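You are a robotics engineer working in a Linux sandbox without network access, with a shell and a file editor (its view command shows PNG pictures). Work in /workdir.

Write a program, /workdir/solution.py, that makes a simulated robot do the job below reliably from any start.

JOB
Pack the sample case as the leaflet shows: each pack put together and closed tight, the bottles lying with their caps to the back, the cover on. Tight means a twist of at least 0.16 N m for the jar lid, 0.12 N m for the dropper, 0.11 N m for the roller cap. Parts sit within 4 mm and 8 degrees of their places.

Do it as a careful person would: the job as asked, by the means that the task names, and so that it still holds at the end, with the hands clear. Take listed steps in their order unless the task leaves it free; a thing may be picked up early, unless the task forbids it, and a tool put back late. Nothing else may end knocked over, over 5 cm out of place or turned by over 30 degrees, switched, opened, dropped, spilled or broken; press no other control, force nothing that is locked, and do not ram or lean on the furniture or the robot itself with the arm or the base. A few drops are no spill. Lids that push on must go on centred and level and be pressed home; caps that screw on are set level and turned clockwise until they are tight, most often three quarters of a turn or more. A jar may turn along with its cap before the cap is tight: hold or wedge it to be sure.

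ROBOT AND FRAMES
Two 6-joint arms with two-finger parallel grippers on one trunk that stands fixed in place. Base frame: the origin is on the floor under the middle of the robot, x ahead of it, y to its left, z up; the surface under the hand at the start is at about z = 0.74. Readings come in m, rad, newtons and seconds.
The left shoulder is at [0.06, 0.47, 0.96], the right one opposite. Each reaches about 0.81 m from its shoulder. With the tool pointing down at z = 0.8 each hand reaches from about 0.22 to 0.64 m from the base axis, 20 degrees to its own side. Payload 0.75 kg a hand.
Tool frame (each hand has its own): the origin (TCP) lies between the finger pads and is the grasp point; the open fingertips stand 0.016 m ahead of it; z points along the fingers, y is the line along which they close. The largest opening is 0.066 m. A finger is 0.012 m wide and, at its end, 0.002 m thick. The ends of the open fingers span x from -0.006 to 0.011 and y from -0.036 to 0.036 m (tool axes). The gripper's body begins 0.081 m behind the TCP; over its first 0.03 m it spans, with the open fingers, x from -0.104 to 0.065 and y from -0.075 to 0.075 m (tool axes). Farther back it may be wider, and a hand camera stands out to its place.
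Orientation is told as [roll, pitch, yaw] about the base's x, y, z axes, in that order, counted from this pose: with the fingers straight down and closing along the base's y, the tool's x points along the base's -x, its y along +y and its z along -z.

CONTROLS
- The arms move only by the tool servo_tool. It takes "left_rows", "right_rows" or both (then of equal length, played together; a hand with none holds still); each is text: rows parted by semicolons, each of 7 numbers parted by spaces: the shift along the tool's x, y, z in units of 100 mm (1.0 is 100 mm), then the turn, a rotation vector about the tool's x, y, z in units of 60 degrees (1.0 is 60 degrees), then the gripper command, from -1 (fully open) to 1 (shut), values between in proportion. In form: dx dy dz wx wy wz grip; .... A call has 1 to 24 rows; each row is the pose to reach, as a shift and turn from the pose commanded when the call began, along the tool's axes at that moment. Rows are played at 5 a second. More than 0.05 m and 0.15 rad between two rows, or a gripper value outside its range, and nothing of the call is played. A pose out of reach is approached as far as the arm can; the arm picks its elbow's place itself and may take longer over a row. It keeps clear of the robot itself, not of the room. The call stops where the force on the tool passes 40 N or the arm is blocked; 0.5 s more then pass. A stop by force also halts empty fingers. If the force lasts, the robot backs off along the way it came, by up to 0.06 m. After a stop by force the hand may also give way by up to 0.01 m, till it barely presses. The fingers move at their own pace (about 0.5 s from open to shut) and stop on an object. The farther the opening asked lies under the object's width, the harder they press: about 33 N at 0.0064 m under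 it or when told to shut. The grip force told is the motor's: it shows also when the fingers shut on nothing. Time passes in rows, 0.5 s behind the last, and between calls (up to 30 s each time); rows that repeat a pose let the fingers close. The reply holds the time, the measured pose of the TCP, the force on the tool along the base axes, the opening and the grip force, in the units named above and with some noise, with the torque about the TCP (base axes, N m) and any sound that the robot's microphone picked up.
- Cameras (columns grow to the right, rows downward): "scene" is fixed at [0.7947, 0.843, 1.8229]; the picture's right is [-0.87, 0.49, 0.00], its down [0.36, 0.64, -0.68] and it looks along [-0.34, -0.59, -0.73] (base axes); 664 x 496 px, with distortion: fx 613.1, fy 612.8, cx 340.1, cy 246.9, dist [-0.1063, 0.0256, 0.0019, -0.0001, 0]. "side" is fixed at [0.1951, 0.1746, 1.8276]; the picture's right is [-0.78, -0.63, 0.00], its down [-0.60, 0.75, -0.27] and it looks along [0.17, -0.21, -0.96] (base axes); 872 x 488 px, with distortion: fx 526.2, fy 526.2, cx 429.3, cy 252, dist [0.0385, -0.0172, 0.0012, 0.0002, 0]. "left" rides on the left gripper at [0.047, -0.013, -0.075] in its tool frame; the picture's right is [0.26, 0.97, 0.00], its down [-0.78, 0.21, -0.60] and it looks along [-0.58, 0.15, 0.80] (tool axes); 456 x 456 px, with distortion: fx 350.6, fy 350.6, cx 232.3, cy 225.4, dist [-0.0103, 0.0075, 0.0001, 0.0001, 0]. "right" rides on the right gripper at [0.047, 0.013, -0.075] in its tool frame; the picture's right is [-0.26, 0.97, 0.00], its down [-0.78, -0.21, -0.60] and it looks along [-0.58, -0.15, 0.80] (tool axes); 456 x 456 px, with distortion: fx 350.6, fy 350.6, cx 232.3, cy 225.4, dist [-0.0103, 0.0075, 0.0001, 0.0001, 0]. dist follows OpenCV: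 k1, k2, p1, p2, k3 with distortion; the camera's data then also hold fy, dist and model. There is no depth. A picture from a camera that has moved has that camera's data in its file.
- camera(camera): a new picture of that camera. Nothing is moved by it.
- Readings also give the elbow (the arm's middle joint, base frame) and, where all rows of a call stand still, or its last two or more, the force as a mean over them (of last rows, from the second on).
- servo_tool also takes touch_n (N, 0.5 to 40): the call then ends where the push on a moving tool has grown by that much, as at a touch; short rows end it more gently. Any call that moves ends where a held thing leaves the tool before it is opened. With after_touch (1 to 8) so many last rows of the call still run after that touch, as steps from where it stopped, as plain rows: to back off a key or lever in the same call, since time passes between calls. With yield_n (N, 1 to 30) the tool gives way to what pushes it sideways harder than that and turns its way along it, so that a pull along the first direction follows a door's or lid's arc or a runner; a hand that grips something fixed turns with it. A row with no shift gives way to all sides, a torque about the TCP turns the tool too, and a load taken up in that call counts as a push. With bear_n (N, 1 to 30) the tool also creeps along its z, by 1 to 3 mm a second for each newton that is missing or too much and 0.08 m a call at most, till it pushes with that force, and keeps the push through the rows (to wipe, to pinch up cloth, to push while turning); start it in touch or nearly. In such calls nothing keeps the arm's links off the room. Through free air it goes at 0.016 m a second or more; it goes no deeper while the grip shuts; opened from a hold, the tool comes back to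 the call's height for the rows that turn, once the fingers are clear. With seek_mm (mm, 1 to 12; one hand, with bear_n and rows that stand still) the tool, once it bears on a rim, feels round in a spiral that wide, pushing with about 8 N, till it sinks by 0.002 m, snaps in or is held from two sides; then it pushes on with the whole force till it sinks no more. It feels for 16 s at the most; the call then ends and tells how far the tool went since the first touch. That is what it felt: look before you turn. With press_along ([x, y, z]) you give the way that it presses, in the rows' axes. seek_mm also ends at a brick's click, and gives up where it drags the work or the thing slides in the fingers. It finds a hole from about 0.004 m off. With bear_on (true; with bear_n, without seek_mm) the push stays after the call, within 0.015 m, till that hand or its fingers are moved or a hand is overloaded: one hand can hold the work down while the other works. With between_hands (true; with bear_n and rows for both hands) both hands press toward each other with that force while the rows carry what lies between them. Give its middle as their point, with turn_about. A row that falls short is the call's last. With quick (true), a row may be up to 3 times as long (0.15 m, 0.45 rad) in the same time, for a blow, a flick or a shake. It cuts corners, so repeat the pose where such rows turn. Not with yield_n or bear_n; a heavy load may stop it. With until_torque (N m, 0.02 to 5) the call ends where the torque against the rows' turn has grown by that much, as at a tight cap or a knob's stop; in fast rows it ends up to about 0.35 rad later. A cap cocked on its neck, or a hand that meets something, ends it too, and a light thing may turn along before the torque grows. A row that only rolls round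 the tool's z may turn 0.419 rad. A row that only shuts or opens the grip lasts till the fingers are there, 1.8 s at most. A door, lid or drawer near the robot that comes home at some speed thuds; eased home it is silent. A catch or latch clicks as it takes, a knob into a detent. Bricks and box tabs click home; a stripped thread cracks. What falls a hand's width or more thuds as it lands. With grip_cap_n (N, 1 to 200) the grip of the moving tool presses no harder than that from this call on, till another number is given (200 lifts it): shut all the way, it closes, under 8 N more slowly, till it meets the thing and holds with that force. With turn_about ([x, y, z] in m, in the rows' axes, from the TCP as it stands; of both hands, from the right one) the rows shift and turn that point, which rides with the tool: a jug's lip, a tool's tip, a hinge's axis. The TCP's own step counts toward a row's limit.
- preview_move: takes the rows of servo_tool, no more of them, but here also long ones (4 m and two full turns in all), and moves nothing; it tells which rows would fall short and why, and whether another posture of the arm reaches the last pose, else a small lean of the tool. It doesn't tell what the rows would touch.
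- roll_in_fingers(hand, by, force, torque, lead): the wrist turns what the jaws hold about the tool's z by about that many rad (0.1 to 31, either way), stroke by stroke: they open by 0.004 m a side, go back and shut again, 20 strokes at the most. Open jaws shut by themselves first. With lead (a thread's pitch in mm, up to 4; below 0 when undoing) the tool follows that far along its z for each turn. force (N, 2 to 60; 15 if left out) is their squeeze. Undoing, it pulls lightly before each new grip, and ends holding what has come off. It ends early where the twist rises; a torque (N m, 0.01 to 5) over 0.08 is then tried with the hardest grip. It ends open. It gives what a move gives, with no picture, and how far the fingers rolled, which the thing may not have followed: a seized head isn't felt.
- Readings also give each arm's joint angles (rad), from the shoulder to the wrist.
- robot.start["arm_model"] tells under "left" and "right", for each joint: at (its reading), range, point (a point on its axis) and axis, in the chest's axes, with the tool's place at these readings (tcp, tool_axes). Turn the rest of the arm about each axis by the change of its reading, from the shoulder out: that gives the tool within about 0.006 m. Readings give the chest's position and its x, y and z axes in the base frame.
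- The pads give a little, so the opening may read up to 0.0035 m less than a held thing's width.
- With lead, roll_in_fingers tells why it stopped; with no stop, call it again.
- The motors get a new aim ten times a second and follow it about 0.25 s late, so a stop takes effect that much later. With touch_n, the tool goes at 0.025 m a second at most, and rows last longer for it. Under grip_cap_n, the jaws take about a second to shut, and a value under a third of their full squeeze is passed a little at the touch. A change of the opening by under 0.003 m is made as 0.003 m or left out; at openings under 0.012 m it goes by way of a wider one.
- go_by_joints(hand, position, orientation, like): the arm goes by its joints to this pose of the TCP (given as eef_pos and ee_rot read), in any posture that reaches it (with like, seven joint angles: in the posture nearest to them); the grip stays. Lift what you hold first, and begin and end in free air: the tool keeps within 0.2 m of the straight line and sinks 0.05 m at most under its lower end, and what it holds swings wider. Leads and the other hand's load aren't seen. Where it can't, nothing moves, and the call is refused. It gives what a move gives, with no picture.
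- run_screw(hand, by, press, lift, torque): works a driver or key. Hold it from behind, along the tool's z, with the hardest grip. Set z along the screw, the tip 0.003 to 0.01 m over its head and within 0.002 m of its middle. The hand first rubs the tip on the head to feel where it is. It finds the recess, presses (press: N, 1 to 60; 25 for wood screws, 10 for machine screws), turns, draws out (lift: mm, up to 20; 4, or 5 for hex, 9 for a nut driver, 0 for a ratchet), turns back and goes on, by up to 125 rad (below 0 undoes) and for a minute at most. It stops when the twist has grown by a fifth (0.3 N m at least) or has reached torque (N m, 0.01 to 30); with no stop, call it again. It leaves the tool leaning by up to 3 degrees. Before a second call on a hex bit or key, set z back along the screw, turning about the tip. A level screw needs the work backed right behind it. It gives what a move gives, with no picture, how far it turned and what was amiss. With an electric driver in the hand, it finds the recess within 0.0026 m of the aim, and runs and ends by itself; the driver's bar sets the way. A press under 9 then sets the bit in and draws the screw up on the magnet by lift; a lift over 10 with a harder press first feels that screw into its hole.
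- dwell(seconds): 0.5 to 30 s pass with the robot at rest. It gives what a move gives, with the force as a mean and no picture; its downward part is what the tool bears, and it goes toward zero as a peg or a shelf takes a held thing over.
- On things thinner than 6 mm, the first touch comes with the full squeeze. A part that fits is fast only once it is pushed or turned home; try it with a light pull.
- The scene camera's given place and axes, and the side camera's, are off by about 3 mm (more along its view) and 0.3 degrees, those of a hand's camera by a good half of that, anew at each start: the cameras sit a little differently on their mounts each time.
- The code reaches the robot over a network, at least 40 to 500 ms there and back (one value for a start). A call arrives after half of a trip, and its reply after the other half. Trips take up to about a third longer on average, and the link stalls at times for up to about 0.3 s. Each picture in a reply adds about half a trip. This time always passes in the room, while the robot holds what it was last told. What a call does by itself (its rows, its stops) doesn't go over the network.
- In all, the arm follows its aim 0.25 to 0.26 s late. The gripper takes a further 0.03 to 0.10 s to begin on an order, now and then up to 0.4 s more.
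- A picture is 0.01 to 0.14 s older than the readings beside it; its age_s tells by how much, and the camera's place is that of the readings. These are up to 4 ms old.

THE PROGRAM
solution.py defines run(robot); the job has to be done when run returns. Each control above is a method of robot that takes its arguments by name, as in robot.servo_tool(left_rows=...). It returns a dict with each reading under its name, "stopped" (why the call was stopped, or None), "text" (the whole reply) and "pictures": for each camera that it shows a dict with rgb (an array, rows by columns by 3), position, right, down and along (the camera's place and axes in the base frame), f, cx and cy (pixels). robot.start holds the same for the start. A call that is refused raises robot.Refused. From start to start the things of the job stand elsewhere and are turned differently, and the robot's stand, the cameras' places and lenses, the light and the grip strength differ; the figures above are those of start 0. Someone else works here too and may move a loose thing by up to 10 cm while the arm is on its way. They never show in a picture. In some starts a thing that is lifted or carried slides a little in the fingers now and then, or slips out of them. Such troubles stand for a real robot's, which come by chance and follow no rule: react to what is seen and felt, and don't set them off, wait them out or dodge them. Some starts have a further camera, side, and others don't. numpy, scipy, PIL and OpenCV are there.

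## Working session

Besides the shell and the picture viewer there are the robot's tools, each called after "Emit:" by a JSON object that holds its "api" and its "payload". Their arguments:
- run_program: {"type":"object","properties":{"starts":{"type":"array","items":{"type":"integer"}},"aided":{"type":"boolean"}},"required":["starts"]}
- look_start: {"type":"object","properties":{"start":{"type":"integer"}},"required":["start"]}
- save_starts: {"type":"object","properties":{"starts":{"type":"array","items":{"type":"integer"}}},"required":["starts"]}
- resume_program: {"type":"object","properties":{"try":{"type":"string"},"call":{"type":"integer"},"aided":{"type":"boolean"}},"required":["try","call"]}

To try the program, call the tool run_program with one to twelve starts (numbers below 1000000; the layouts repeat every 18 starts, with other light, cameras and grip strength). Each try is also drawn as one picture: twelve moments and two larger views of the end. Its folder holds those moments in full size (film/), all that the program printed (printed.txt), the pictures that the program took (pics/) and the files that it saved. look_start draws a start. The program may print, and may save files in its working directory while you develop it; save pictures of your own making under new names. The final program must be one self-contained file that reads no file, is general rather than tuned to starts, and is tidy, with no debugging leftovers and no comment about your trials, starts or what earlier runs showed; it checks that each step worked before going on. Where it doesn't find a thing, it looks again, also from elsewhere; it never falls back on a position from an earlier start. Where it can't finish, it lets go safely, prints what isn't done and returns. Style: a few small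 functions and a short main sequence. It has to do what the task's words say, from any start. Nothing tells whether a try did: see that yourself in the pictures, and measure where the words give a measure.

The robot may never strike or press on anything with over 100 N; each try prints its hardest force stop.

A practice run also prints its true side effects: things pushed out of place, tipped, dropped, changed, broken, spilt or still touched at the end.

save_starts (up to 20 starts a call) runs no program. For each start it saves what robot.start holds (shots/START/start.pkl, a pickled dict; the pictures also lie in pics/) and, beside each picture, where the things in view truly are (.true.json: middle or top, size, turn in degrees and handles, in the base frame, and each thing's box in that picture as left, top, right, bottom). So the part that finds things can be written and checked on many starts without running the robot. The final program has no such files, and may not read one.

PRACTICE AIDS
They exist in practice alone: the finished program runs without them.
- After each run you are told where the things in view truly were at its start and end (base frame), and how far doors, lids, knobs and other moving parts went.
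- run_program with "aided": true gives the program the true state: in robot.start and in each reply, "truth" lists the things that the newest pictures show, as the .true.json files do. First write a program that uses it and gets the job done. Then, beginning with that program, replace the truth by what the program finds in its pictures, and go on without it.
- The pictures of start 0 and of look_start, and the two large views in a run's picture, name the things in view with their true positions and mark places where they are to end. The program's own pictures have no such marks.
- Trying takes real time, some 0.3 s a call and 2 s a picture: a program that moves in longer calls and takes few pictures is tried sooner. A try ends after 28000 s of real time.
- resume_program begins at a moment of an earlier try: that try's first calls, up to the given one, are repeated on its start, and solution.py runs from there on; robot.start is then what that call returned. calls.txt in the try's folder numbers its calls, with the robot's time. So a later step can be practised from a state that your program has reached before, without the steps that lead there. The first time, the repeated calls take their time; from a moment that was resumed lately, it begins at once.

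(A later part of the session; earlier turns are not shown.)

```bash
cd /workdir; cat src/j_joints.py
```

```text
# ---------------------------------------------------------------- putting things together

Seat = namedtuple('Seat', 'base poses entry play lead', defaults=[()])


def on_axis(base, foot, entry, play):
    """A round seat: the height of the thing's foot in it, how much higher the thing is clear of it,
    and under what height it counts as being in (mm)."""
    return Seat(base, spun(shift(Z * foot * MM)), entry * MM, play * MM)


def laid(y, foot, axis, turns, entry, play, dip):
    """The pocket of a pack. With a dip (degrees), the cap goes in first and is slid up to the pocket's end."""
    middle = np.array([0, y, axis]) * MM
    lead = [shift(middle + np.array([x, 0, 8.5]) * MM) @ turn(Y * dip * DEG) @ shift(-middle) for x in (-3.5, 3) if dip]
    return Seat('case', spun(shift(middle + X * foot * MM) @ turn(Y * np.pi / 2), turns), entry * MM, play * MM, lead)


SEATS = {
    'jar': Seat('case', spun(shift(np.array([34, 84, 12]) * MM)), 14 * MM, 9 * MM),
    'cup': on_axis('jar', 5, 27, 15),
    'liner': on_axis('jar', 27, 6, 10),
    'lid': on_axis('jar', 27.5, 8, 6),
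    'dropper': on_axis('dropper bottle', 65, 63, 9),
    'insert': on_axis('roller bottle', 56, 7, 5),
    'roller cap': on_axis('roller bottle', 56.5, 19, 5),
    'perfume cap': on_axis('perfume bottle', 62, 20, 6),
    'dropper bottle': laid(18, -51, 29, ROUND, 14, 11.5, 0),
    'roller bottle': laid(-29, -37.7, 27, ROUND, 10, 8.5, 9),
    'perfume bottle': laid(-83, -43, 26, FLAT, 13, 8.5, 9),
    'compact': Seat('case', spun(shift(np.array([-38, 84, 17]) * MM), SQUARE), 9 * MM, 7 * MM),
    'cover': Seat('case', spun(shift(Z * 6 * MM) @ turn(Z * np.pi / 2), FLAT), 48 * MM, 10 * MM),
}
HANGER = on_axis('hanger', 64.5, 52, 9)


def seats(cell, seat):
    return [cell[seat.base].pose @ pose for pose in seat.poses]


def watch(cell, thing, base):
    """Measures a held thing and what lies under it with the other hand's camera, from two sides."""
    other = cell.other(thing.root)
    views = look_twice(cell, (thing.middle + base.middle) / 2, (0.33, 0.4), lambda towards_eye: -towards_eye[2], [other])
    for search in (True, False) if views else ():
        freedom = Freedom(cell, thing, [1.5] * 3, [0.55, 3, 0.55], thing.root.pose @ shift(PADS))
        confirm(base, adjust(cell, views, freedom, resting(cell, base, 2, 1), wobble=1, search=search)[1])
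    [H.show(cell, view, [thing, base], f'mate_cover{k}', 2, 228) for k, view in enumerate(views)]
    H.check(cell, thing, base)
    cell.park(other)


def line_up(cell, thing, seat):
    """Brings a held thing just over its seat, measuring both from two heights; gives its pose in the seat's base."""
    arm, base = thing.root, cell[seat.base]
    goal, view = carry_over(cell, thing, seats(cell, seat), cell.on(base.root))
    local = inv(base.pose) @ goal
    if thing.name == 'cover':
        watch(cell, thing, base)
        return local
    confirm(base.root, *adjust(cell, [view], resting(cell, base.root)))
    arm.move(raised(base.pose @ local @ inv(thing.local), seat.entry + 5 * MM))
    arm.settle()
    views = [view, cell.look(arm)]
    held = thing.local
    measure_held(cell, views[1], thing)
    if norm(small_step(held, thing.local) / np.repeat([1.5 * MM, 3 * DEG], 3)) > 1:
        del views[0]
    adjust(cell, views, in_hand(cell, thing, 0.7), resting(cell, base.root, 1, 1.2 if len(views) > 1 else 0.1))
    H.show(cell, views[-1], [thing, base], 'mate_' + thing.name, 1, 228)
    H.check(cell, thing, base)
    return local


def mate(cell, thing, seat):
    """Lowers a held thing into a seat and lets go. Where it lands on the rim, it tries a little to the side."""
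    arm, base = thing.root, cell[seat.base]
    height = base.root.pose[2, 3]
    local = line_up(cell, thing, seat)
    path = [base.pose @ step @ local @ inv(thing.local) for step in (*seat.lead, shift(-Z * MM))]
    base.root.local[2, 3] = height
    ahead = unit((path[-1] @ arm.mount)[:3, 2] * [1, 1, 0])
    for along, across in ((0, 0), (1, 0), (-1, 0), (0, 1), (0, -1), (2, 0), (-2, 0), (1, 1), (-1, -1), (1, -1), (-1, 1)):
        aside = [shift((along * ahead + across * np.cross(Z, ahead)) * 1.5 * MM) @ pose for pose in path]
        arm.move(raised(aside[0], min(seat.entry + MM, arm.pose[2, 3] - path[-1][2, 3]) + 3 * MM), 0.03)
        arm.settle(free=Z)
        if [lower(arm, pose) for pose in aside][-1] < seat.play:
            let_go(arm, thing, base.pose @ local, base, 1.5 * MM * ('bottle' in thing.name))
            return check_seat(cell, arm, thing)
    raise Trouble(f'the {thing.name} did not go into its seat')


def check_seat(cell, arm, thing):
    """Gives a thing up for lost, to be looked at closely, unless it plainly shows in its seat."""
    view, local, middle = cell.look(arm), thing.local, thing.middle
    match, = adjust(cell, [view], Freedom(cell, thing, [1.5] * 3, [0.3] * 3, shift(middle)))
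    off, thing.local = norm(thing.middle - middle), local
    H.show(cell, view, [thing], 'seated_' + thing.name, 1, 228)
    H.check(cell, thing)
    if match.share < 0.25 or off > 4.5 * MM:
        thing.lose()
        raise Trouble(f'the {thing.name} does not seem to be in its seat')


def empty_hands(cell, but=None):
    """Sets down whatever the hands hold."""
    for arm in cell.arms:
        if (thing := cell.held(arm)) in (None, but) or put_aside(cell, thing):
            continue
        if thing.name == 'dropper' and cell['hanger'].known:
            mate(cell, thing, HANGER)
        elif not (hand_over(cell, thing, grips_on(cell, thing, CARRYING)) and put_aside(cell, thing)):
            raise Trouble(f'found no place for the {thing.name}')


def way_on_top(cell, arm, thing, pose, height, opening):
    """The best way to bring the fingertips, straight down, to this height (mm) over a thing standing at pose."""
    return best_way(cell, arm, [pose @ grip.pose for grip in grips(0, height, [0], 0)], lambda at: [backed(at)], opening,
                    cell.on(thing.base))


def press_in(cell, arm, thing, height, opening):
    """Presses a push fit with the fingertips, harder and harder till it snaps in."""
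    base = thing.parent
    way = way_on_top(cell, arm, thing, thing.pose, height, opening)
    if not way:
        raise Trouble(f'found no way to press on the {thing.name}')
    local = inv(thing.pose) @ way.pose
    view = approach(cell, arm, way, 30 * MM)
    confirm(base, *adjust(cell, [view], resting(cell, base)))
    arm.set_grip(opening)
    creep_to(arm, raised(thing.pose @ local, 3 * MM), -Z)
    cell.heard = ''
    lower(arm, raised(thing.pose @ local, -4 * MM))
    for force in range(4, 44, 3):
        if 'snap' in cell.heard or arm.force[2] > 33:
            break
        arm.press(-Z * force)
        note('    press', force, arm.force, (inv(base.pose) @ arm.pose)[:3, 3] * 1000, cell.heard)
    arm.press(np.zeros(3))
    arm.move(backed(arm.aim))
    if 'snap' not in cell.heard:
        raise Trouble(f'the {thing.name} did not snap in')


def turned_about(axis, by, tool):
    """The tool's pose after a turn, clockwise as the tool sees it, about the z of the pose `axis`."""
    return axis @ turn(Z * np.sign(tool[:3, 2] @ axis[:3, 2]) * by) @ inv(axis) @ tool


def turning(tool, axis, by):
    return [turned_about(axis, share, tool) for share in np.arange(0.14, by, 0.14)]


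def stroke(cell, arm, pose, cap):
    """As much of a turn of the cap as the arm can make from this pose."""
    poses, q = turning(pose, cap.pose, 5.8), arm.posture(pose)
    for count, step in enumerate(poses):
        path = arm.line(q, [step])
        if not path or ease(path[0]) < 0.1 or count % 3 == 0 and cell.clearance(arm, path, but=cell.on(cap.root)) < 5 * MM:
            return poses[:count]
        q = path[0]
    return poses


def run_down(cell, arm, cap):
    """Starts a cap on its thread, as far as one stroke goes, and lifts the pack by it."""
    plans = holds(cell, [arm], cap, [grip for grip in FITTING[cap.name] if grip.pose[2, 2] < -0.8], cap.pose)
    if not plans:
        raise Trouble(f'found no way to turn the {cap.name}')
    plan = max(plans, key=lambda plan: len(stroke(cell, arm, plan.way.pose, cap)) / 10 + plan.score)
    grasp(cell, cap, plan)
    poses = stroke(cell, arm, arm.aim, cap)
    arm.press(-Z * 7)
    z0 = arm.pose[2, 3]
    arm.follow(poses)
    note('  stroke', len(poses) * 8, (arm.pose[2, 3] - z0) * 1000, arm.torque[2])
    arm.press(np.zeros(3))
    lift_off(cell, arm, cap.parent)


# ---------------------------------------------------------------- work with both hands

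@contextmanager
def imagined(arm, q):
    real, arm.q = arm.q, q
    try:
        yield
    finally:
        arm.q = real


def meeting(cell, thing, options, rolling):
    """A posture for the hand that carries a thing, and a plan for the other hand to take hold of it in the air."""
    giver = thing.root
    taker, best, floor = cell.other(giver), None, 0.0
    for count in range(8000):
        middle = cell['board'].pose[:3, 3] + cell.random.uniform([-0.13, -0.1, 0.14], [0, 0.1, 0.3])
        pose = shift(middle) @ turn(Rotation.random(rng=cell.random).as_rotvec()) @ shift(-thing.shape.middle)
        q = giver.posture(pose @ inv(thing.local), 0.3)
        if floor > 1.7 - count / 5000:
            break
        if q is None or pose[2, 2] < 0.1 or giver.line(q, steps(giver.tool(q), backed(giver.tool(q)))) is None:
            continue
        with imagined(giver, q):
            for grip in options:
                if plan := plan_hold(cell, thing, grip, rolling, floor):
                    best, floor = (q, plan), plan.score
    note('meeting', count, floor, best and best[0], best and best[1].way.start)
    return best


def plan_hold(cell, thing, grip, rolling, floor):
    """A plan for the free hand to take this grip on a carried thing, with room for a whole stroke if it is to roll."""
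    giver, pose, nothing = thing.root, thing.pose @ grip.pose, np.zeros((0, 3))
    taker = cell.other(giver)
    q = taker.posture(pose)
    if q is None or rolling and not -2.9 < q[5] < -2.6:
        return None
    way = best_way(cell, taker, [pose], lambda at: [backed(at)], wide(grip), cell.on(thing), floor - grip.bonus - 0.5 * rolling)
    sweep = way and taker.line(q, turning(pose, thing.pose, 5.6) if rolling else [pose])
    if not sweep or cell.clearance(taker, sweep[::3], wide(grip), nothing, cell.on(thing)) < 4 * MM:
        return None
    with imagined(taker, q):
        leaving = giver.line(giver.q, steps(giver.pose, backed(giver.pose)))
        if cell.clearance(giver, [giver.q] + leaving, giver.opening + 8 * MM, nothing) > 2 * MM:
            return Plan(way.score + grip.bonus + 0.5 * rolling, taker, grip, way)


def hold_too(cell, thing, plan):
    """The free hand takes hold of what the other one carries; gives the thing's pose in that hand, or None if it misses."""
    view, local, seen = approach(cell, plan.arm, plan.way, wide(plan.grip)), thing.local, Thing(thing.name, thing.shape)
    adjust(cell, [view], in_other_hand(cell, thing))
    H.show(cell, view, cell.on(thing), 'hold_' + thing.name, 1, 228)
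    seen.local, thing.local = thing.pose, local
    return centred(plan.arm, seen) if close_on(plan.arm, seen, plan.grip) else None


def hand_over(cell, thing, options):
    """Passes a thing to the other hand, if that can take one of these grips."""
    giver, (q, plan) = thing.root, options and meeting(cell, thing, options, False) or (None, None)
    if plan:
        cell.travel(giver, q)
        measure_held(cell, cell.look(giver), thing)
        if (local := hold_too(cell, thing, plan)) is None:
            raise Trouble(f'missed the {thing.name} in the other hand')
        thing.parent, thing.local = plan.arm, local
        release(giver)
        measure_held(cell, cell.look(plan.arm), thing)
    return bool(plan)


def regrip(cell, thing, goals, but):
    """Passes a thing from hand to hand till it is held so that it can be set at one of the goals."""
    for _ in range(3):
        taker = cell.other(thing.root)
        fitting = [grip for grip in grips_on(cell, thing, FITTING) if way_down(cell, taker, thing, grip, goals, [*but, thing.root], 0.7)]
        if hand_over(cell, thing, fitting):
            return
        if not hand_over(cell, thing, FOOT[thing.name]) and not hand_over(cell, thing, grips_on(cell, thing, CARRYING)):
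            break
    raise Trouble(f'found no way to pass the {thing.name} on')


def twist_tight(arm, giver, axis, twist):
    """Turns in short steps till the two wrists feel clearly more than this twist, or slip at a little more."""
    felt, turned, start, tight = [0.0] * 6, 0.0, arm.aim, False
    while not tight and turned < 5.6:
        turned += 0.06 if felt[-1] > twist + 0.03 else 0.14
        path = arm.line(arm.goal, [turned_about(axis, turned, start)])
        if not path or path[0][5] > 2.8:
            break
        arm.play(path)
        felt.append((giver.torque - arm.torque) @ arm.pose[:3, 2] / 2)
        tight = np.mean(felt[-2:]) > twist + 0.12 or np.mean(felt[-6:]) > twist + 0.02 and min(felt[-6:]) > 0.7 * twist
    note('  felt', np.array(felt[6:]), giver.opening * 1000, arm.opening * 1000)
    return tight


def tighten(cell, cap, twist):
    """One hand holds the cap while the other turns the foot of the pack; gives the pack's pose in that one."""
    pack, giver = cap.parent, cap.root
    q, plan = meeting(cell, pack, FOOT[pack.name], True) or (None, None)
    if not plan:
        raise Trouble(f'found no way to hold the {pack.name} in both hands')
    cell.travel(giver, q)
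    measure_held(cell, cell.look(giver), pack)
    for _ in range(4):
        if (local := hold_too(cell, pack, plan)) is None:
            if not plan.arm.holding:
                cap.put(cap.pose, giver)
                pack.lose()
            raise Trouble(f'missed the {pack.name} under its cap')
        if twist_tight(plan.arm, giver, plan.arm.aim @ local, twist):
            return local
        release(plan.arm)
    raise Trouble(f'the {cap.name} did not get tight')
```

```bash
cd /workdir; cat src/k_find.py
```

```text
# ---------------------------------------------------------------- finding things

def scan(view, shape, pose, shifts, blur, but=(), most=60):
    """For each shift of the shape from pose: the share of its outline that lies on edges."""
    seen = inv(view.pose) @ pose
    points, tangents = view.outline(shape, seen, but)
    keep = slice(None, None, 1 + len(points) // most)
    poses = np.repeat([seen], len(shifts), 0)
    poses[:, :3, 3] += shifts @ view.pose[:3, :3]
    return view.agreement((points[keep], tangents[keep]), poses, blur) / max(len(points[keep]), 20)


def sweep(cell, view, thing, pose, reach, turns):
    """Puts a big thing where the picture shows it, within reach (m) and turns (rad) of pose; tells if it is there."""
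    shifts = grid(span(reach, 4 * MM), span(reach, 4 * MM), [0])
    best = max((score.max(), *shifts[score.argmax()], 0, 0, yaw) for yaw in span(turns, 4 * MM / thing.shape.radius)
               for score in [scan(view, thing.shape, pose @ turn(Z * yaw), shifts, 1.5, [thing], 150)])
    thing.put(shift(best[1:4]) @ pose @ turn(best[4:]))
    if adjust(cell, [view], resting(cell, thing, 3), search=False)[0].share < 0.3:
        thing.lose()
    return thing.known


def find_case(cell):
    """Finds the board, the case and the leaflet with the scene camera, swinging the arms out of its way if need be."""
    board, case, leaflet = cell['board'], cell['case'], cell['leaflet']
    for waist in (0, 1.4, 0.7):
        for arm in cell.arms[::-1]:
            cell.travel(arm, arm.home - np.eye(6)[0] * waist * arm.side, alone=False)
        view = cell.look()
        if ((board.known or sweep(cell, view, board, shift([0.45, 0, BOARD_TOP]), 0.16, 8 * DEG))
                and sweep(cell, view, case, board.pose, 0.16, 25 * DEG)
                and (leaflet.known or sweep(cell, view, leaflet, board.pose @ shift(X * 0.25), 0.18, 15 * DEG))):
            return
    raise Trouble('found no case')


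def look_at(cell, target, distances, merit, arms=None, lowest=0.09, count=25):
    """A picture of a spot by the nearer hand that can take one, from the side that has the most merit."""
    def worth(arm, q):
        return merit(unit((arm.tool(q) @ arm.mount)[:3, 3] - target)) - 0.05 * norm(q - arm.goal)

    for arm in sorted(arms or cell.arms, key=lambda arm: norm(arm.shoulder[:3, 3] - target)):
        cell.park(cell.other(arm))
        cell.rise(arm)
        for farther in (1, 1.25):
            with cell.wary(lowest - 0.03):
                if options := looking_at(cell, arm, target, np.multiply(distances, farther), count, 1.0):
                    arm.grip = arm.grip if cell.held(arm) else WIDEST
                    cell.travel(arm, max(options, key=lambda q: worth(arm, q)))
                    return [cell.look(arm)]
    return []


def from_above(towards_eye):
    return -max(angle(towards_eye, Z), 0.45)


def look_twice(cell, target, distances=(0.16, 0.21), merit=from_above, arms=None):
    """Two pictures of a spot from different sides."""
    views = look_at(cell, target, distances, merit, arms)
    return views + [other for view in views for other in look_at(
        cell, target, distances, lambda towards_eye: min(0.8, angle(towards_eye, view.pose[:3, 3] - target)), arms)]


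def survey(cell):
    """Pictures of the whole board and the table round it."""
    spots = [(x * (-1) ** row, y, 0) for row, y in enumerate(np.linspace(-0.5, 0.5, 8)) for x in (-0.1, 0.12)]
    return [view for spot in carry(cell['board'].pose, spots) for view in look_at(cell, spot, (0.27, 0.33), from_above)]


BLUE, GREY = np.array([80, 105, 125]), (-0.08, 0.04)
COLOURS = {
    'hanger': (-0.38, 0.48, 4.16), 'cup': (0.28, 0.12, 4.44), 'lid': (0.19, -0.19, 4.84), 'liner': (-0.09, 0.05, 5.53),
    'compact': (0.46, 0.43, 4.12), 'dropper bottle': (0.27, 0.05, 3.36), 'roller bottle': (-0.34, 0.77, 4.05),
    'perfume bottle': (-0.38, -0.07, 4.83), 'dropper': (-0.08, 0.04, 5.16), 'roller cap': (-0.07, 0.04, 3.79),
    'insert': (-0.08, 0.05, 5.25), 'perfume cap': (-0.06, 0, 5.1), 'jar': (-0.08, 0.04, 5.05),
}


def balance(cell, arm, views):
    """Sets the gains that make the board BLUE in a hand's camera."""
    spots, colours = carry(cell['board'].pose, grid(span(0.14, 0.02), span(0.42, 0.02), [0])), []
    for view in views:
        cell.furnish(view)
        points = carry(inv(view.pose), spots)
        colours.append(sample(view.rgb, view.project(points[view.inside(view.project(points)) & ~view.hidden(points)])))
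    arm.gain = BLUE / np.median(np.vstack(colours), axis=0)


RIMS = {'jar': (26.2, 18), 'cup': (24, 28), 'liner': (23.6, 8), 'lid': (26.5, 16), 'perfume cap': (11.3, 27), 'cover': (11.7, 74)}
SPOTS = np.stack(np.meshgrid(np.arange(-0.16, 0.32, 0.005), np.arange(-0.64, 0.64, 0.005), [0], indexing='ij'), -1)[:, :, 0]


def ground(cell, points):
    """The level of table, board or foam under these points."""
    def over(name):
        return (abs(carry(inv(cell[name].pose), points)[..., :2]) < cell[name].shape.corners.max(0)[:2]).all(-1)

    return np.where(over('case'), BOARD_TOP + FOAM_TOP * MM, np.where(over('board'), BOARD_TOP, TABLE_TOP))


def cue_map(cell, views, height, cue):
    """The mean of cue(view, points) over the near views, for points at this height over each spot of the table."""
    spots = carry(cell['board'].pose, SPOTS.reshape(-1, 3))
    spots[:, 2] = ground(cell, spots) + height
    sums, counts = np.zeros((2, len(spots)))
    for view in views:
        points = carry(inv(view.pose), spots)
        near = np.flatnonzero(view.inside(view.project(points), 8) & (norm(points, axis=1) < 0.5)
                              & (unit(view.pose[:3, 3] - spots)[:, 2] > 0.55))
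        near = near[~view.hidden(points[near], extra=2 * MM)]
        if len(near):
            sums[near] += cue(view, points[near])
            counts[near] += 1
    return (sums / (counts + 0.5)).reshape(SPOTS.shape[:2])


def colour_map(cell, views, colour, height, size):
    """How much each spot looks like the middle of a patch of this colour and size."""
    def likeness(view, points):
        red, green, blue = np.log(sample(cv2.blur(view.rgb, (3, 3)), view.project(points)) * view.arm.gain + 12).T
        return np.exp(-0.5 * (((np.c_[red - green, blue - green, green] - colour) / spread) ** 2).sum(1))

    spread = [0.05 + 0.2 * norm(np.subtract(colour[:2], GREY))] * 2 + [0.45]
    alike = cue_map(cell, views, height, likeness)
    return cv2.GaussianBlur(alike, (0, 0), size / 0.01) - cv2.GaussianBlur(alike, (0, 0), size / 0.004)


def rim_map(cell, views, radius, height):
    """How clearly there is a level circle of this radius round each spot."""
    rim = ring(radius, 0, count=20)

    def roundness(view, points):
        poses = np.repeat([inv(view.pose)], len(points), 0)
        poses[:, :3, 3] = points
        return np.max([view.agreement((rim + nudge, np.cross(rim, Z)), poses, 1.5)
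                       for nudge in grid([-1.25, 1.25], [-1.25, 1.25], [0]) * MM], axis=0) / len(rim)

    return cue_map(cell, views, height, roundness)


def likely_spots(cell, thing, views):
    """The free places on the table where the pictures most look like a thing."""
    for view in views:
        cell.furnish(view)
    low, size, high = np.sort(np.ptp(thing.shape.corners, axis=0)) / 2
    maps = [rim_map(cell, views, *np.multiply(RIMS[thing.name], MM))] if thing.name in RIMS else []
    if thing.name in COLOURS:
        maps.append(np.maximum(*(colour_map(cell, views, COLOURS[thing.name], z, size) for z in (low, high))))
    found = []
    for scores in maps:
        for other in cell.known():
            if other.name not in ('board', 'case') and other.root not in cell.arms:
                corners = (carry(inv(cell['board'].pose) @ other.pose, other.shape.corners) - SPOTS[0, 0]) / 0.005
                cv2.fillConvexPoly(scores, cv2.convexHull(np.int32(corners[:, [1, 0]].round())), 0)
        for least in [0.35 * scores.max()] * 4:
            if scores.max() > least:
                spot = SPOTS.reshape(-1, 3)[scores.argmax()]
                scores[norm(SPOTS - spot, axis=2) < 0.03] = 0
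                found += [spot] * all(norm(spot - known) > 0.012 for known in found)
    return carry(cell['board'].pose, np.reshape(found, (-1, 3)))


def whole(cell, thing):
    """The shape of a thing with all that is on it."""
    parts = [piece + Z * part.local[2, 3] / MM for part in cell.on(thing) if part is not thing for piece in part.shape.pieces]
    return Shape(*thing.shape.pieces, *parts, step=3) if parts else thing.shape


def stances(cell, name, shape, spot):
    """Poses in which a shape may rest with its middle over a spot, listed by how far it is tipped (degrees)."""
    levels = np.unique(ground(cell, spot + ring(shape.radius + 5 * MM, 0, count=8)))
    width, _, height = np.ptp(shape.corners, axis=0)
    if name in ('hanger', 'cover'):
        options = [0] + [1] * (len(levels) > 1)
    else:
        options = [90] + [0] * (name != 'dropper') + [180] * ('bottle' not in name and name != 'dropper')
        options += [] if len(levels) == 1 and name not in ('insert', 'dropper') else [15, 30] if width > height else [75, 105]
    found = {}
    for tipped in options:
        lever = shape.radius * (np.sin(tipped * DEG) if shape.round else 1)
        yaws = np.linspace(0, 2 * np.pi, int(2 * np.pi * lever / min(0.006, shape.radius / 4)) + 1, endpoint=False)
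        for level in levels:
            found[tipped, level] = [screw([*spot[:2], level, 0, 0, yaw]) @ stance(shape, tipped)
                                    for yaw in yaws if 1 < tipped < 180 or yaw < np.pi]
    return found


def showing(views, spot, count=5):
    """The nearest views that show a spot."""
    points = [carry(inv(view.pose), spot)[None] for view in views]
    ranked = [(norm(point), k) for k, (view, point) in enumerate(zip(views, points))
              if view.inside(view.project(point), 20)[0] and not view.hidden(point, extra=4 * MM)[0]]
    return [views[k] for _, k in sorted(ranked)[:count]]


def weigh(cell, thing, guess, views, tilt):
    """Fits a guess to the pictures and gives it their evidence; the thing stays unknown."""
    thing.put(guess.pose, guess.parent)
    freedom = Freedom(cell, thing, [2, 2, 0.3 + tilt / 3], [tilt, tilt, 5], shift(thing.middle))
    match, = adjust(cell, views, freedom, wobble=1, search=False)
    pose, thing.parent, thing.local = thing.pose, None, None
    for view in views:
        cell.furnish(view)
    return Guess(match.evidence * guess.evidence, pose, guess.parent)


def guess_near(cell, thing, spot, views):
    """The pose near a spot that the edges speak for most."""
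    shape = whole(cell, thing)
    height = min(np.ptp(shape.corners, axis=0)) * (1.2 if thing.name == 'cover' else 0.5)
    views = showing(views, np.r_[spot[:2], ground(cell, spot) + height])
    across = span(min(0.01 + 0.3 * shape.radius, 0.026), 0.002)
    shifts, firsts, others = grid(across, across, [0]), [], []
    for (tipped, _), poses in stances(cell, thing.name, shape, spot).items() if views else ():
        scores = np.array([sum(scan(view, shape, pose, shifts, 2.0, most=40) for view in views) for pose in poses])
        for found in (firsts, others, others):
            k, j = np.unravel_index(scores.argmax(), scores.shape)
            found.append((scores[k, j], tipped, shift(shifts[j]) @ poses[k]))
            scores[np.ix_([pose[:3, 2] @ poses[k][:3, 2] > 0.7 for pose in poses], norm(shifts - shifts[j], axis=1) < 0.003)] = 0
    return best_guess(weigh(cell, thing, Guess(1 if tipped in (0, 90) else 0.85, pose), views, 8 if tipped % 90 else 0.1)
                      for _, tipped, pose in firsts + sorted(others, key=lambda row: -row[0])[:4])


def guess_seated(cell, thing, seat):
    """A guess that a lost thing is in a seat or sits askew on its rim, if it was near that."""
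    base = cell[seat.base]
    if not base.known or thing.last is None or norm((seats(cell, seat)[0] - thing.last)[:2, 3]) > 0.13:
        return Guess(0, None)
    pose, shape = seats(cell, seat)[0], whole(cell, thing)
    middle = carry(pose, shape.middle)
    views, slant = look_twice(cell, middle, np.array([0.14, 0.19]) + shape.radius), 5 * MM / shape.radius
    if views and base.root.name != 'case' and base.root in cell.loose():
        confirm(base.root, *adjust(cell, views, resting(cell, base.root), wobble=1))
    perches = [(0, 0 * Z), (10, 0 * Z)] + [(5, axis * slant) for axis in (X, -X, Y, -Y)]
    best = best_guess(weigh(cell, thing, Guess(0.9 if up else 1, screw([*middle + Z * up * MM, *by]) @ shift(-middle) @ pose), views, 3)
                      for up, by in perches if views)
    note('seated?', thing.name, best.evidence, views and (carry(best.pose, shape.corners) - carry(pose, shape.corners))[:, 2].max() * 1000)
    if not views or base.name == 'case' and (carry(best.pose, shape.corners) - carry(pose, shape.corners))[:, 2].max() > 5 * MM:
        return best
    return Guess(best.evidence, pose, base)


HOLE_SHADE = {'roller cap': 0.1, 'perfume cap': 0.5}


def end_shades(view, cap):
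    """For the foot and the top of a cap: how squarely the view shows it, and its brightness beside the surroundings."""
    around = np.median(sample(view.rgb, view.project(carry(inv(view.pose), cap.middle + ring(0.03, -0.01)))))
    ends = [cap.seen(view) @ shift(Z * end * MM) for end in (0, 27)]
    return [(side * unit(end[:3, 3]) @ end[:3, 2],
             np.median(sample(view.rgb, view.project(carry(end, ring(3, 0) * MM)))) / (around + 1))
            for side, end in zip((1, -1), ends)]


def turn_right_way(cell, cap):
    """Turns a lying cap end for end if its top is the darker one, which is the hole."""
    axis = cap.pose[:3, 2]
    views = [view for way in (axis, -axis) for view in
             look_at(cell, cap.middle, (0.17, 0.24), lambda towards_eye: 3 * min(towards_eye @ way, 0.75), lowest=0.05, count=100)]
    if views:
        adjust(cell, views, resting(cell, cap), wobble=1)
        ends = [max(end) for end in zip(*(end_shades(view, cap) for view in views))]
        foot, top = (shade if facing > 0.3 else HOLE_SHADE[cap.name] for facing, shade in ends)
        note('  ends', cap.name, np.array(ends), 'FLIP' if top < foot else '')
        [H.show(cell, view, [cap], f'ends_{cap.name}{k}'.replace(' ', '_'), 3, 50) for k, view in enumerate(views)]
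        if top < foot:
            cap.put(cap.pose @ shift(Z * 27 * MM) @ turn(X * np.pi))


def find(cell, thing, views, enough, best=Guess(0, None)):
    """Puts a thing where the views and closer looks show it, if there is enough evidence."""
    guesses = [guess_near(cell, thing, spot, views) for spot in likely_spots(cell, thing, views)]
    for guess in sorted(guesses, key=lambda guess: -guess.evidence)[:3]:
        if guess.evidence > max(0.3, 0.4 * best.evidence):
            thing.put(guess.pose)
            spot = thing.middle
            views += look_twice(cell, spot)
            thing.local = None
            for view in views:
                cell.furnish(view)
            best = best_guess([best, guess_near(cell, thing, spot, views)])
    note('found', thing.name, np.array([guess.evidence for guess in guesses]), best.evidence)
    if best.evidence > enough:
        thing.put(best.pose, best.parent)
        H.check(cell, thing)
    return thing.known


def orient_caps(cell, things):
    for thing in things:
        if thing.name.endswith(' cap') and thing in cell.loose() and abs(thing.pose[2, 2]) < 0.5:
            turn_right_way(cell, thing)


def search(cell, thing):
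    """Looks for a lost thing round where it was, and then all over the table."""
    if thing.name == 'case':
        return find_case(cell)
    own = [] if thing.name == 'hanger' else [SEATS[thing.name]] + [HANGER] * (thing.name == 'dropper')
    seated = best_guess(guess_seated(cell, thing, seat) for seat in own)
    if seated.evidence > 3.5:
        return thing.put(seated.pose, seated.parent)
    spots = [] if thing.last is None else carry(thing.last, thing.shape.middle) * [1, 1, 0] + ring(0.06, BOARD_TOP, count=5)
    views = [view for spot in spots for view in look_at(cell, spot, (0.25, 0.3), from_above)]
    for enough in (3.5, 3, 2.2):
        if views and find(cell, thing, views, enough, seated):
            return orient_caps(cell, [thing])
        views += survey(cell) if enough > 2.2 else []
    raise Trouble(f'cannot find the {thing.name}')


def review(cell, *things):
    """Looks whether the loose things round these are still where they were."""
    due = [other for other in cell.loose() if any(other.distance(thing.middle) < 0.22 for thing in things)]
    while due:
        first = min(due, key=lambda thing: thing.middle[1])
        spot = np.mean([thing.middle for thing in due if norm(thing.middle - first.middle) < 0.16], axis=0)
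        for view in look_at(cell, spot, (0.27, 0.31), from_above):
            for thing in [thing for thing in due if view.inside(view.project(carry(thing.seen(view), thing.shape.middle)), 40)]:
                local = thing.local
                match, = adjust(cell, [view], resting(cell, thing))
                thing.local = local
                if match.count > 20:
                    due.remove(thing)
                    confirm(thing, match)
        due = [thing for thing in due if thing is not first]
```

```bash
cd /workdir; cat src/l_job.py; cat harness.py; cat expbase.py exp.py solution.py
```

```text
# ---------------------------------------------------------------- the job

SEARCH_ORDER = ['hanger', 'cup', 'compact', 'dropper bottle', 'roller bottle', 'perfume bottle', 'liner', 'lid', 'roller cap',
                'cover', 'insert', 'perfume cap', 'jar']
TWIST = {'lid': 0.16, 'dropper': 0.12, 'roller cap': 0.11}
PRESS = {'insert': (16, 10.5 * MM), 'perfume cap': (27, 8 * MM)}
HOME = {'lid': 22.5, 'dropper': 62, 'roller cap': 52, 'insert': 55, 'perfume cap': 60.5}


def stand_ready(cell, bottle, enough=0.1):
    """Stands a bottle where the right hand can work on its neck, from above and from the side."""
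    def rate(pose):
        ways = [way_on_top(cell, cell.right, bottle, pose, height, 44 * MM) for height in (65, 125)]
        ways.append(best_way(cell, cell.right, [pose @ grip.pose for grip in grips(0, 70, [60], 6, ROUND[::2])],
                             lambda at: [raised(at, 40 * MM), backed(at)], 30 * MM, cell.on(bottle)))
        return min(way.score if way else 0 for way in ways)

    for _ in range(3):
        upright = angle(bottle.pose[:3, 2], Z) < 3 * DEG and bottle.pose[2, 3] < BOARD_TOP + 5 * MM
        score = rate(bottle.pose) if upright else 0
        note('stand_ready', bottle.name, score)
        if score > enough or relocate(cell, bottle, 0, rate, score + 0.3) or score > 0.4:
            return
        if not relocate(cell, bottle, 90, lambda pose: 1.7 - 5 * norm(pose[:2, 3] - [0.42, -0.25]), 0.3) and not make_room(cell, bottle):
            break
    raise Trouble(f'found no place to stand the {bottle.name}')


def fetch(cell, arms, thing, goals, but):
    """Takes a thing so that it can be set at one of the goals; first shifts it or its neighbours if need be."""
    def plan_from(pose):
        return plan_move(cell, thing, holds(cell, arms, thing, grips_on(cell, thing, FITTING), pose), goals, but)

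    def score_from(pose):
        return getattr(plan_from(pose), 'score', 0)

    for tipped in [tipped for tipped in rests(thing) if tipped < 180 and thing.parent is None]:
        if (score := score_from(thing.pose)) < 0.7:
            relocate(cell, thing, tipped, score_from, score + 0.3)
    for _ in range(3):
        direct = plan_from(thing.pose)
        if plans := [direct] if direct else holds(cell, cell.arms, thing, grips_on(cell, thing, CARRYING) + FOOT[thing.name], thing.pose):
            grasp(cell, thing, plans[0])
            lift_off(cell, plans[0].arm, thing)
            return direct or regrip(cell, thing, goals, but)
        if not make_room(cell, thing):
            break
    raise Trouble(f'found no way to take the {thing.name}')


def put_in(cell, thing):
    seat = SEATS[thing.name]
    base = cell[seat.base]
    empty_hands(cell, but=thing)
    if thing.root not in cell.arms:
        review(cell, thing, base)
    if 'bottle' in base.name:
        stand_ready(cell, base, 1.1)
    goals, but = seats(cell, seat), cell.on(base.root)
    if thing.root not in cell.arms:
        fetch(cell, [cell.right] if 'bottle' in base.name else cell.arms, thing, goals, but)
    elif not way_down(cell, thing.root, thing, present_grip(thing), goals, but):
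        regrip(cell, thing, goals, but)
    mate(cell, thing, seat)


def press_home(cell, thing):
    empty_hands(cell)
    stand_ready(cell, thing.parent)
    press_in(cell, cell.right, thing, *PRESS[thing.name])
    thing.local, thing.tight = shift(Z * HOME[thing.name] * MM), True


def screw_tight(cell, cap):
    pack = cap.parent
    arm = cell.left if pack.name == 'jar' else cell.right
    empty_hands(cell)
    if pack.name != 'jar':
        stand_ready(cell, pack)
    run_down(cell, arm, cap)
    local = tighten(cell, cap, TWIST[cap.name])
    cap.local, cap.tight = shift(Z * HOME[cap.name] * MM), True
    if pack.name != 'jar':
        pack.parent, pack.local = cell.other(arm), local
    release(cell.other(pack.root))


JOB = [
    (put_in, 'jar'), (put_in, 'cup'), (put_in, 'liner'), (put_in, 'lid'), (screw_tight, 'lid'),
    (put_in, 'dropper'), (screw_tight, 'dropper'), (put_in, 'dropper bottle'),
    (put_in, 'insert'), (press_home, 'insert'), (put_in, 'roller cap'), (screw_tight, 'roller cap'), (put_in, 'roller bottle'),
    (put_in, 'perfume cap'), (press_home, 'perfume cap'), (put_in, 'perfume bottle'),
    (put_in, 'compact'), (put_in, 'cover'),
]


def steps_left(cell):
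    return [(action, name) for action, name in JOB
            if not (cell[name].parent is cell[SEATS[name].base] if action is put_in else cell[name].tight)]


def back_off(cell):
    """After trouble: opens the empty hands and takes both hands clear of what they may touch."""
    for arm in sorted(cell.arms, key=lambda arm: bool(cell.held(arm))):
        arm.push = np.zeros(3)
        with suppress(Trouble):
            if thing := cell.held(arm):
                if arm.pose[2, 3] < BOARD_TOP + 0.14:
                    arm.move(raised(arm.aim, lift(thing)), 0.05)
            elif arm.holding or arm.pose[2, 3] < BOARD_TOP + 0.12 or cell.clearance(arm, [arm.q]) < 10 * MM:
                release(arm)
        with suppress(Trouble):
            arm.anchor()


def persist(cell, action, *arguments):
    for _ in range(2):
        try:
            return action(cell, *arguments)
        except Trouble as trouble:
            note('TROUBLE', trouble)
            back_off(cell)
    return action(cell, *arguments)


def get_ready(cell):
    """Finds the case, calibrates the arms on it and finds the parts."""
    with cell.wary(0.112):
        for arm in cell.arms:
            arm.anchor()
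        persist(cell, find_case)
        views = persist(cell, calibrate, cell.left) + persist(cell, calibrate, cell.right) + persist(cell, survey)
    for arm in cell.arms:
        balance(cell, arm, [view for view in views if view.arm is arm])
    H.save(cell, 'surveyed')
    cell['dropper'].parent, cell['dropper'].local = cell['hanger'], HANGING
    for name in SEARCH_ORDER:
        persist(cell, find, cell[name], views, 2.5)
    persist(cell, orient_caps, cell.known())


def work(cell):
    """Does the steps in their order; after trouble it finds what has gone astray and goes on from how things stand."""
    failures = Counter()
    while left := steps_left(cell):
        action, name = step = left[0]
        try:
            for thing in cell.things.values():
                if thing.local is None:
                    search(cell, thing)
            if steps_left(cell)[:1] == [step]:
                H.save(cell, f'{action.__name__}_{name}'.replace(' ', '_'))
                if failures[step] % 3 == 2:
                    empty_hands(cell)
                action(cell, cell[name])
        except Trouble as trouble:
            note('TROUBLE', trouble)
            failures[step] += 1
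            back_off(cell)
            if failures[step] > 6:
                raise


def run(robot):
    cell = Cell(robot)
    try:
        get_ready(cell)
        work(cell)
    except Trouble as trouble:
        print(f'Stopped: {trouble}. Not done:', ', '.join(f'{action.__name__} ({name})' for action, name in steps_left(cell)))
        with suppress(Trouble):
            empty_hands(cell)
    for arm in cell.arms:
        with suppress(Trouble):
            cell.park(arm)
"""dev: loads the sources into one namespace, logs, checkpoints"""
import os
os.environ.setdefault('OPENBLAS_NUM_THREADS','1')
import sys,glob,pickle,time,types,traceback,json
import numpy as np,cv2
cv2.setNumThreads(1)
np.set_printoptions(suppress=True,linewidth=250)
sol=types.ModuleType('sol'); sys.modules['sol']=sol
STATE=dict(calls=0,t=0,log=None,pics=0,cell=None,t0=time.time())
def note(*a):
    line=f"[{STATE['calls']} {STATE['t']:.0f}s cpu{time.process_time():.0f}] "+' '.join(str(x.round(2).tolist() if isinstance(x,np.ndarray) else round(float(x),3) if isinstance(x,(float,np.floating)) else x) for x in a)
    if STATE['log']: STATE['log'].write(line+'\n'); STATE['log'].flush()
    else: print(line)
sol.note=note; sol.H=sys.modules[__name__]
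for f in sorted(glob.glob('/workdir/src/*.py')): exec(compile(open(f).read(),f,'exec'),sol.__dict__)
NAMES={'cream jar':'jar','inner cup':'cup','jar liner':'liner','jar lid':'lid','powder compact':'compact','case cover':'cover','roller insert':'insert','kitting board':'board','sample case':'case','dropper hanger':'hanger'}
class Spy:
    def __init__(s,robot): s.robot=robot; s.start=robot.start; s.Refused=robot.Refused; s.truth={}; s.take(robot.start); s.last=robot.start; s.picture=None
    def take(s,r):
        for t in r.get('truth',[]) or []:
            n=NAMES.get(t['name'],t['name']); old=s.truth.get(n)
            if 'pictures' in r and r['pictures'] or not old: s.truth[n]=dict(t,call=STATE['calls'])
    def __getattr__(s,name):
        def f(**kw):
            STATE['calls']+=1
            try: r=getattr(s.robot,name)(**kw)
            except s.Refused as e:
                STATE['calls']-=1; note('  REFUSED',name,str(e),{k:np.round(v,3).tolist() if isinstance(v,list) else v[:60] if isinstance(v,str) else v for k,v in kw.items()},[(s.last[h+'_joint angles'],s.last[h+'_eef_pos']) for h in('left','right') if kw.get('hand',h)==h]); raise
            s.take(r); STATE['t']=r.get('time_s',STATE['t'])
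            if 'time_s' in r:
                s.last=r
                extra=[l for l in r['text'].split('\n') if not l.startswith(('left_','right_','time_s','chest','truth','hardest press','stops so far','hardest force')) and 'joints allow' not in l]
                if extra: note('  said',name,extra,[r[h+'_joint angles'] for h in('left','right')] if r.get('stopped') else '')
            else: s.picture=r['pictures'][kw['camera']]; STATE['pics']+=1
            return r
        return f
def begin(robot):
    STATE['log']=open('log.txt','w'); return Spy(robot)
def save(cell,tag):
    robot=cell.robot
    if not isinstance(robot,Spy): return
    cell.robot=None
    pickle.dump((cell,STATE['calls']),open(f"cp_{STATE['calls']:04d}_{tag}.pkl",'wb')); cell.robot=robot; note('==',tag)
def restore(robot,path):
    cell,STATE['calls']=pickle.load(open(glob.glob('/workdir/runs/'+path)[0],'rb')); cell.robot=robot; cell.heard=''
    for a in cell.arms: a.read(robot.start)
    return cell
def check(cell,*things):
    robot=cell.robot
    if not isinstance(robot,Spy) or not robot.truth: return
    out=[]
    for th in things:
        t=robot.truth.get(th.name)
        if t and th.known:
            d=(th.middle-t['centre'])*1000; tilt=sol.angle(th.pose[:3,2],sol.Z)/sol.DEG
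            out.append(f"{th.name} d={d.round(1).tolist()} tilt {tilt:.0f}/{t['tilt']:.0f}"+(f" yaw {np.degrees(np.arctan2(*th.pose[1::-1,2])):.0f}/{t['yaw']:.0f}" if tilt>10 else '')+('' if t['call']>=STATE['calls']-8 else ' OLD'))
    note('    true?',*out)
def true_pose(t,name):
    s=sol; h=t['size'][2]
    if name=='board': return s.shift([*t['centre'][:2],0.75])
    if name in('case','hanger'): return s.shift([*t['centre'][:2],0.75])
    T=s.shift(t['centre'])@s.turn(s.Z*t['yaw']*s.DEG)@s.turn(s.Y*t['tilt']*s.DEG)@s.shift([0,0,-h/2])
    return T@s.shift([0,0,0.052]) if name=='dropper' else T

import copyreg
def _shape(key): return SH[key]
SH=dict(sol.SHAPES,LEAFLET=sol.TABLE,TABLE=sol.TABLE,UNKNOWN=sol.UNKNOWN,STAND=sol.STAND); KEY={id(v):k for k,v in SH.items()}
copyreg.pickle(sol.Shape,lambda s:(_shape,(KEY[id(s)],)) if id(s) in KEY else (object.__new__,(sol.Shape,),s.__dict__))
copyreg.pickle(sol.View,lambda v:(type(None),()))
_look=sol.Cell.look
def look(cell,arm=None):
    v=_look(cell,arm); robot=cell.robot
    if isinstance(robot,Spy):
        os.makedirs('looks',exist_ok=True); cell.robot=None; v.tag=f"{STATE['calls']:04d}"
        pickle.dump((cell,arm,robot.picture,robot.truth),open(f"looks/{v.tag}.pkl",'wb')); cell.robot=robot
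    return v
sol.Cell.look=look
class Fake:
    Refused=KeyError
    def __init__(s,p): s.p=p
    def dwell(s,**k): return {}
    def camera(s,camera): return {'pictures':{camera:s.p}}
def replay(path):
    cell,arm,p,truth=pickle.load(open(path,'rb')); cell.robot=Fake(p); v=_look(cell,arm); v.truth=truth; v.tag=os.path.basename(path)[:-4]; return cell,v
def overlay(cell,v,things,k=2,half=None,at=None):
    from devvis import draw
    cell.furnish(v); p=v.project(sol.carry(things[0].seen(v),things[0].shape.middle) if at is None else at)
    return draw(sol.__dict__,v,[(t.shape,t.seen(v),[t]) for t in things],k,None if half is None else (*p,half))
def show(cell,v,things,tag,k=2,half=110):
    cv2.imwrite(f"s_{STATE['calls']:04d}_{tag}.jpg",overlay(cell,v,things,k,half)[...,::-1])

def crash():
    t,e,tb=sys.exc_info(); note('CRASH',t.__name__,e,'|',' < '.join(f'{f.name}:{f.lineno}' for f in traceback.extract_tb(tb)[::-1]))
_init=Cell.__init__
def _new(s,robot): _init(s,robot); H.STATE['cell']=s
Cell.__init__=_new
def resume(robot,path):
    cell=H.restore(robot,path); H.STATE['cell']=cell
    try: work(cell)
    except Trouble as t: note('GAVE UP',t); empty_hands(cell)
    for a in cell.arms: cell.park(a)
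    note('END left:',[(a.__name__,n) for a,n in steps_left(cell)])
def truth(robot,*names):
    robot.camera(camera='scene')
    for n in names:
        t=robot.truth[n]; note('  TRUE',n,(np.array(t['centre'])*1000).round(),t['yaw'],t['tilt'],'' if t['call']==H.STATE['calls'] else 'OLD')
def snap(robot,cam,tag):
    cv2.imwrite(f's_{tag}.jpg',(255*(robot.camera(camera=cam)['pictures'][cam]['rgb'][...,::-1]/255)**.75).astype(np.uint8))
def go(robot):
    run(robot); note('END left:',[(a.__name__,n) for a,n in steps_left(H.STATE['cell'])])
import sys; sys.path.insert(0,'/workdir')
import harness
def run(robot):
    g=dict(harness.sol.__dict__,H=harness); [exec(compile(open(f'/workdir/{f}.py').read(),f'/workdir/{f}.py','exec'),g) for f in ('expbase','exp')]
    try: g['go'](harness.begin(robot))
    except Exception:
        import traceback; harness.crash()
```

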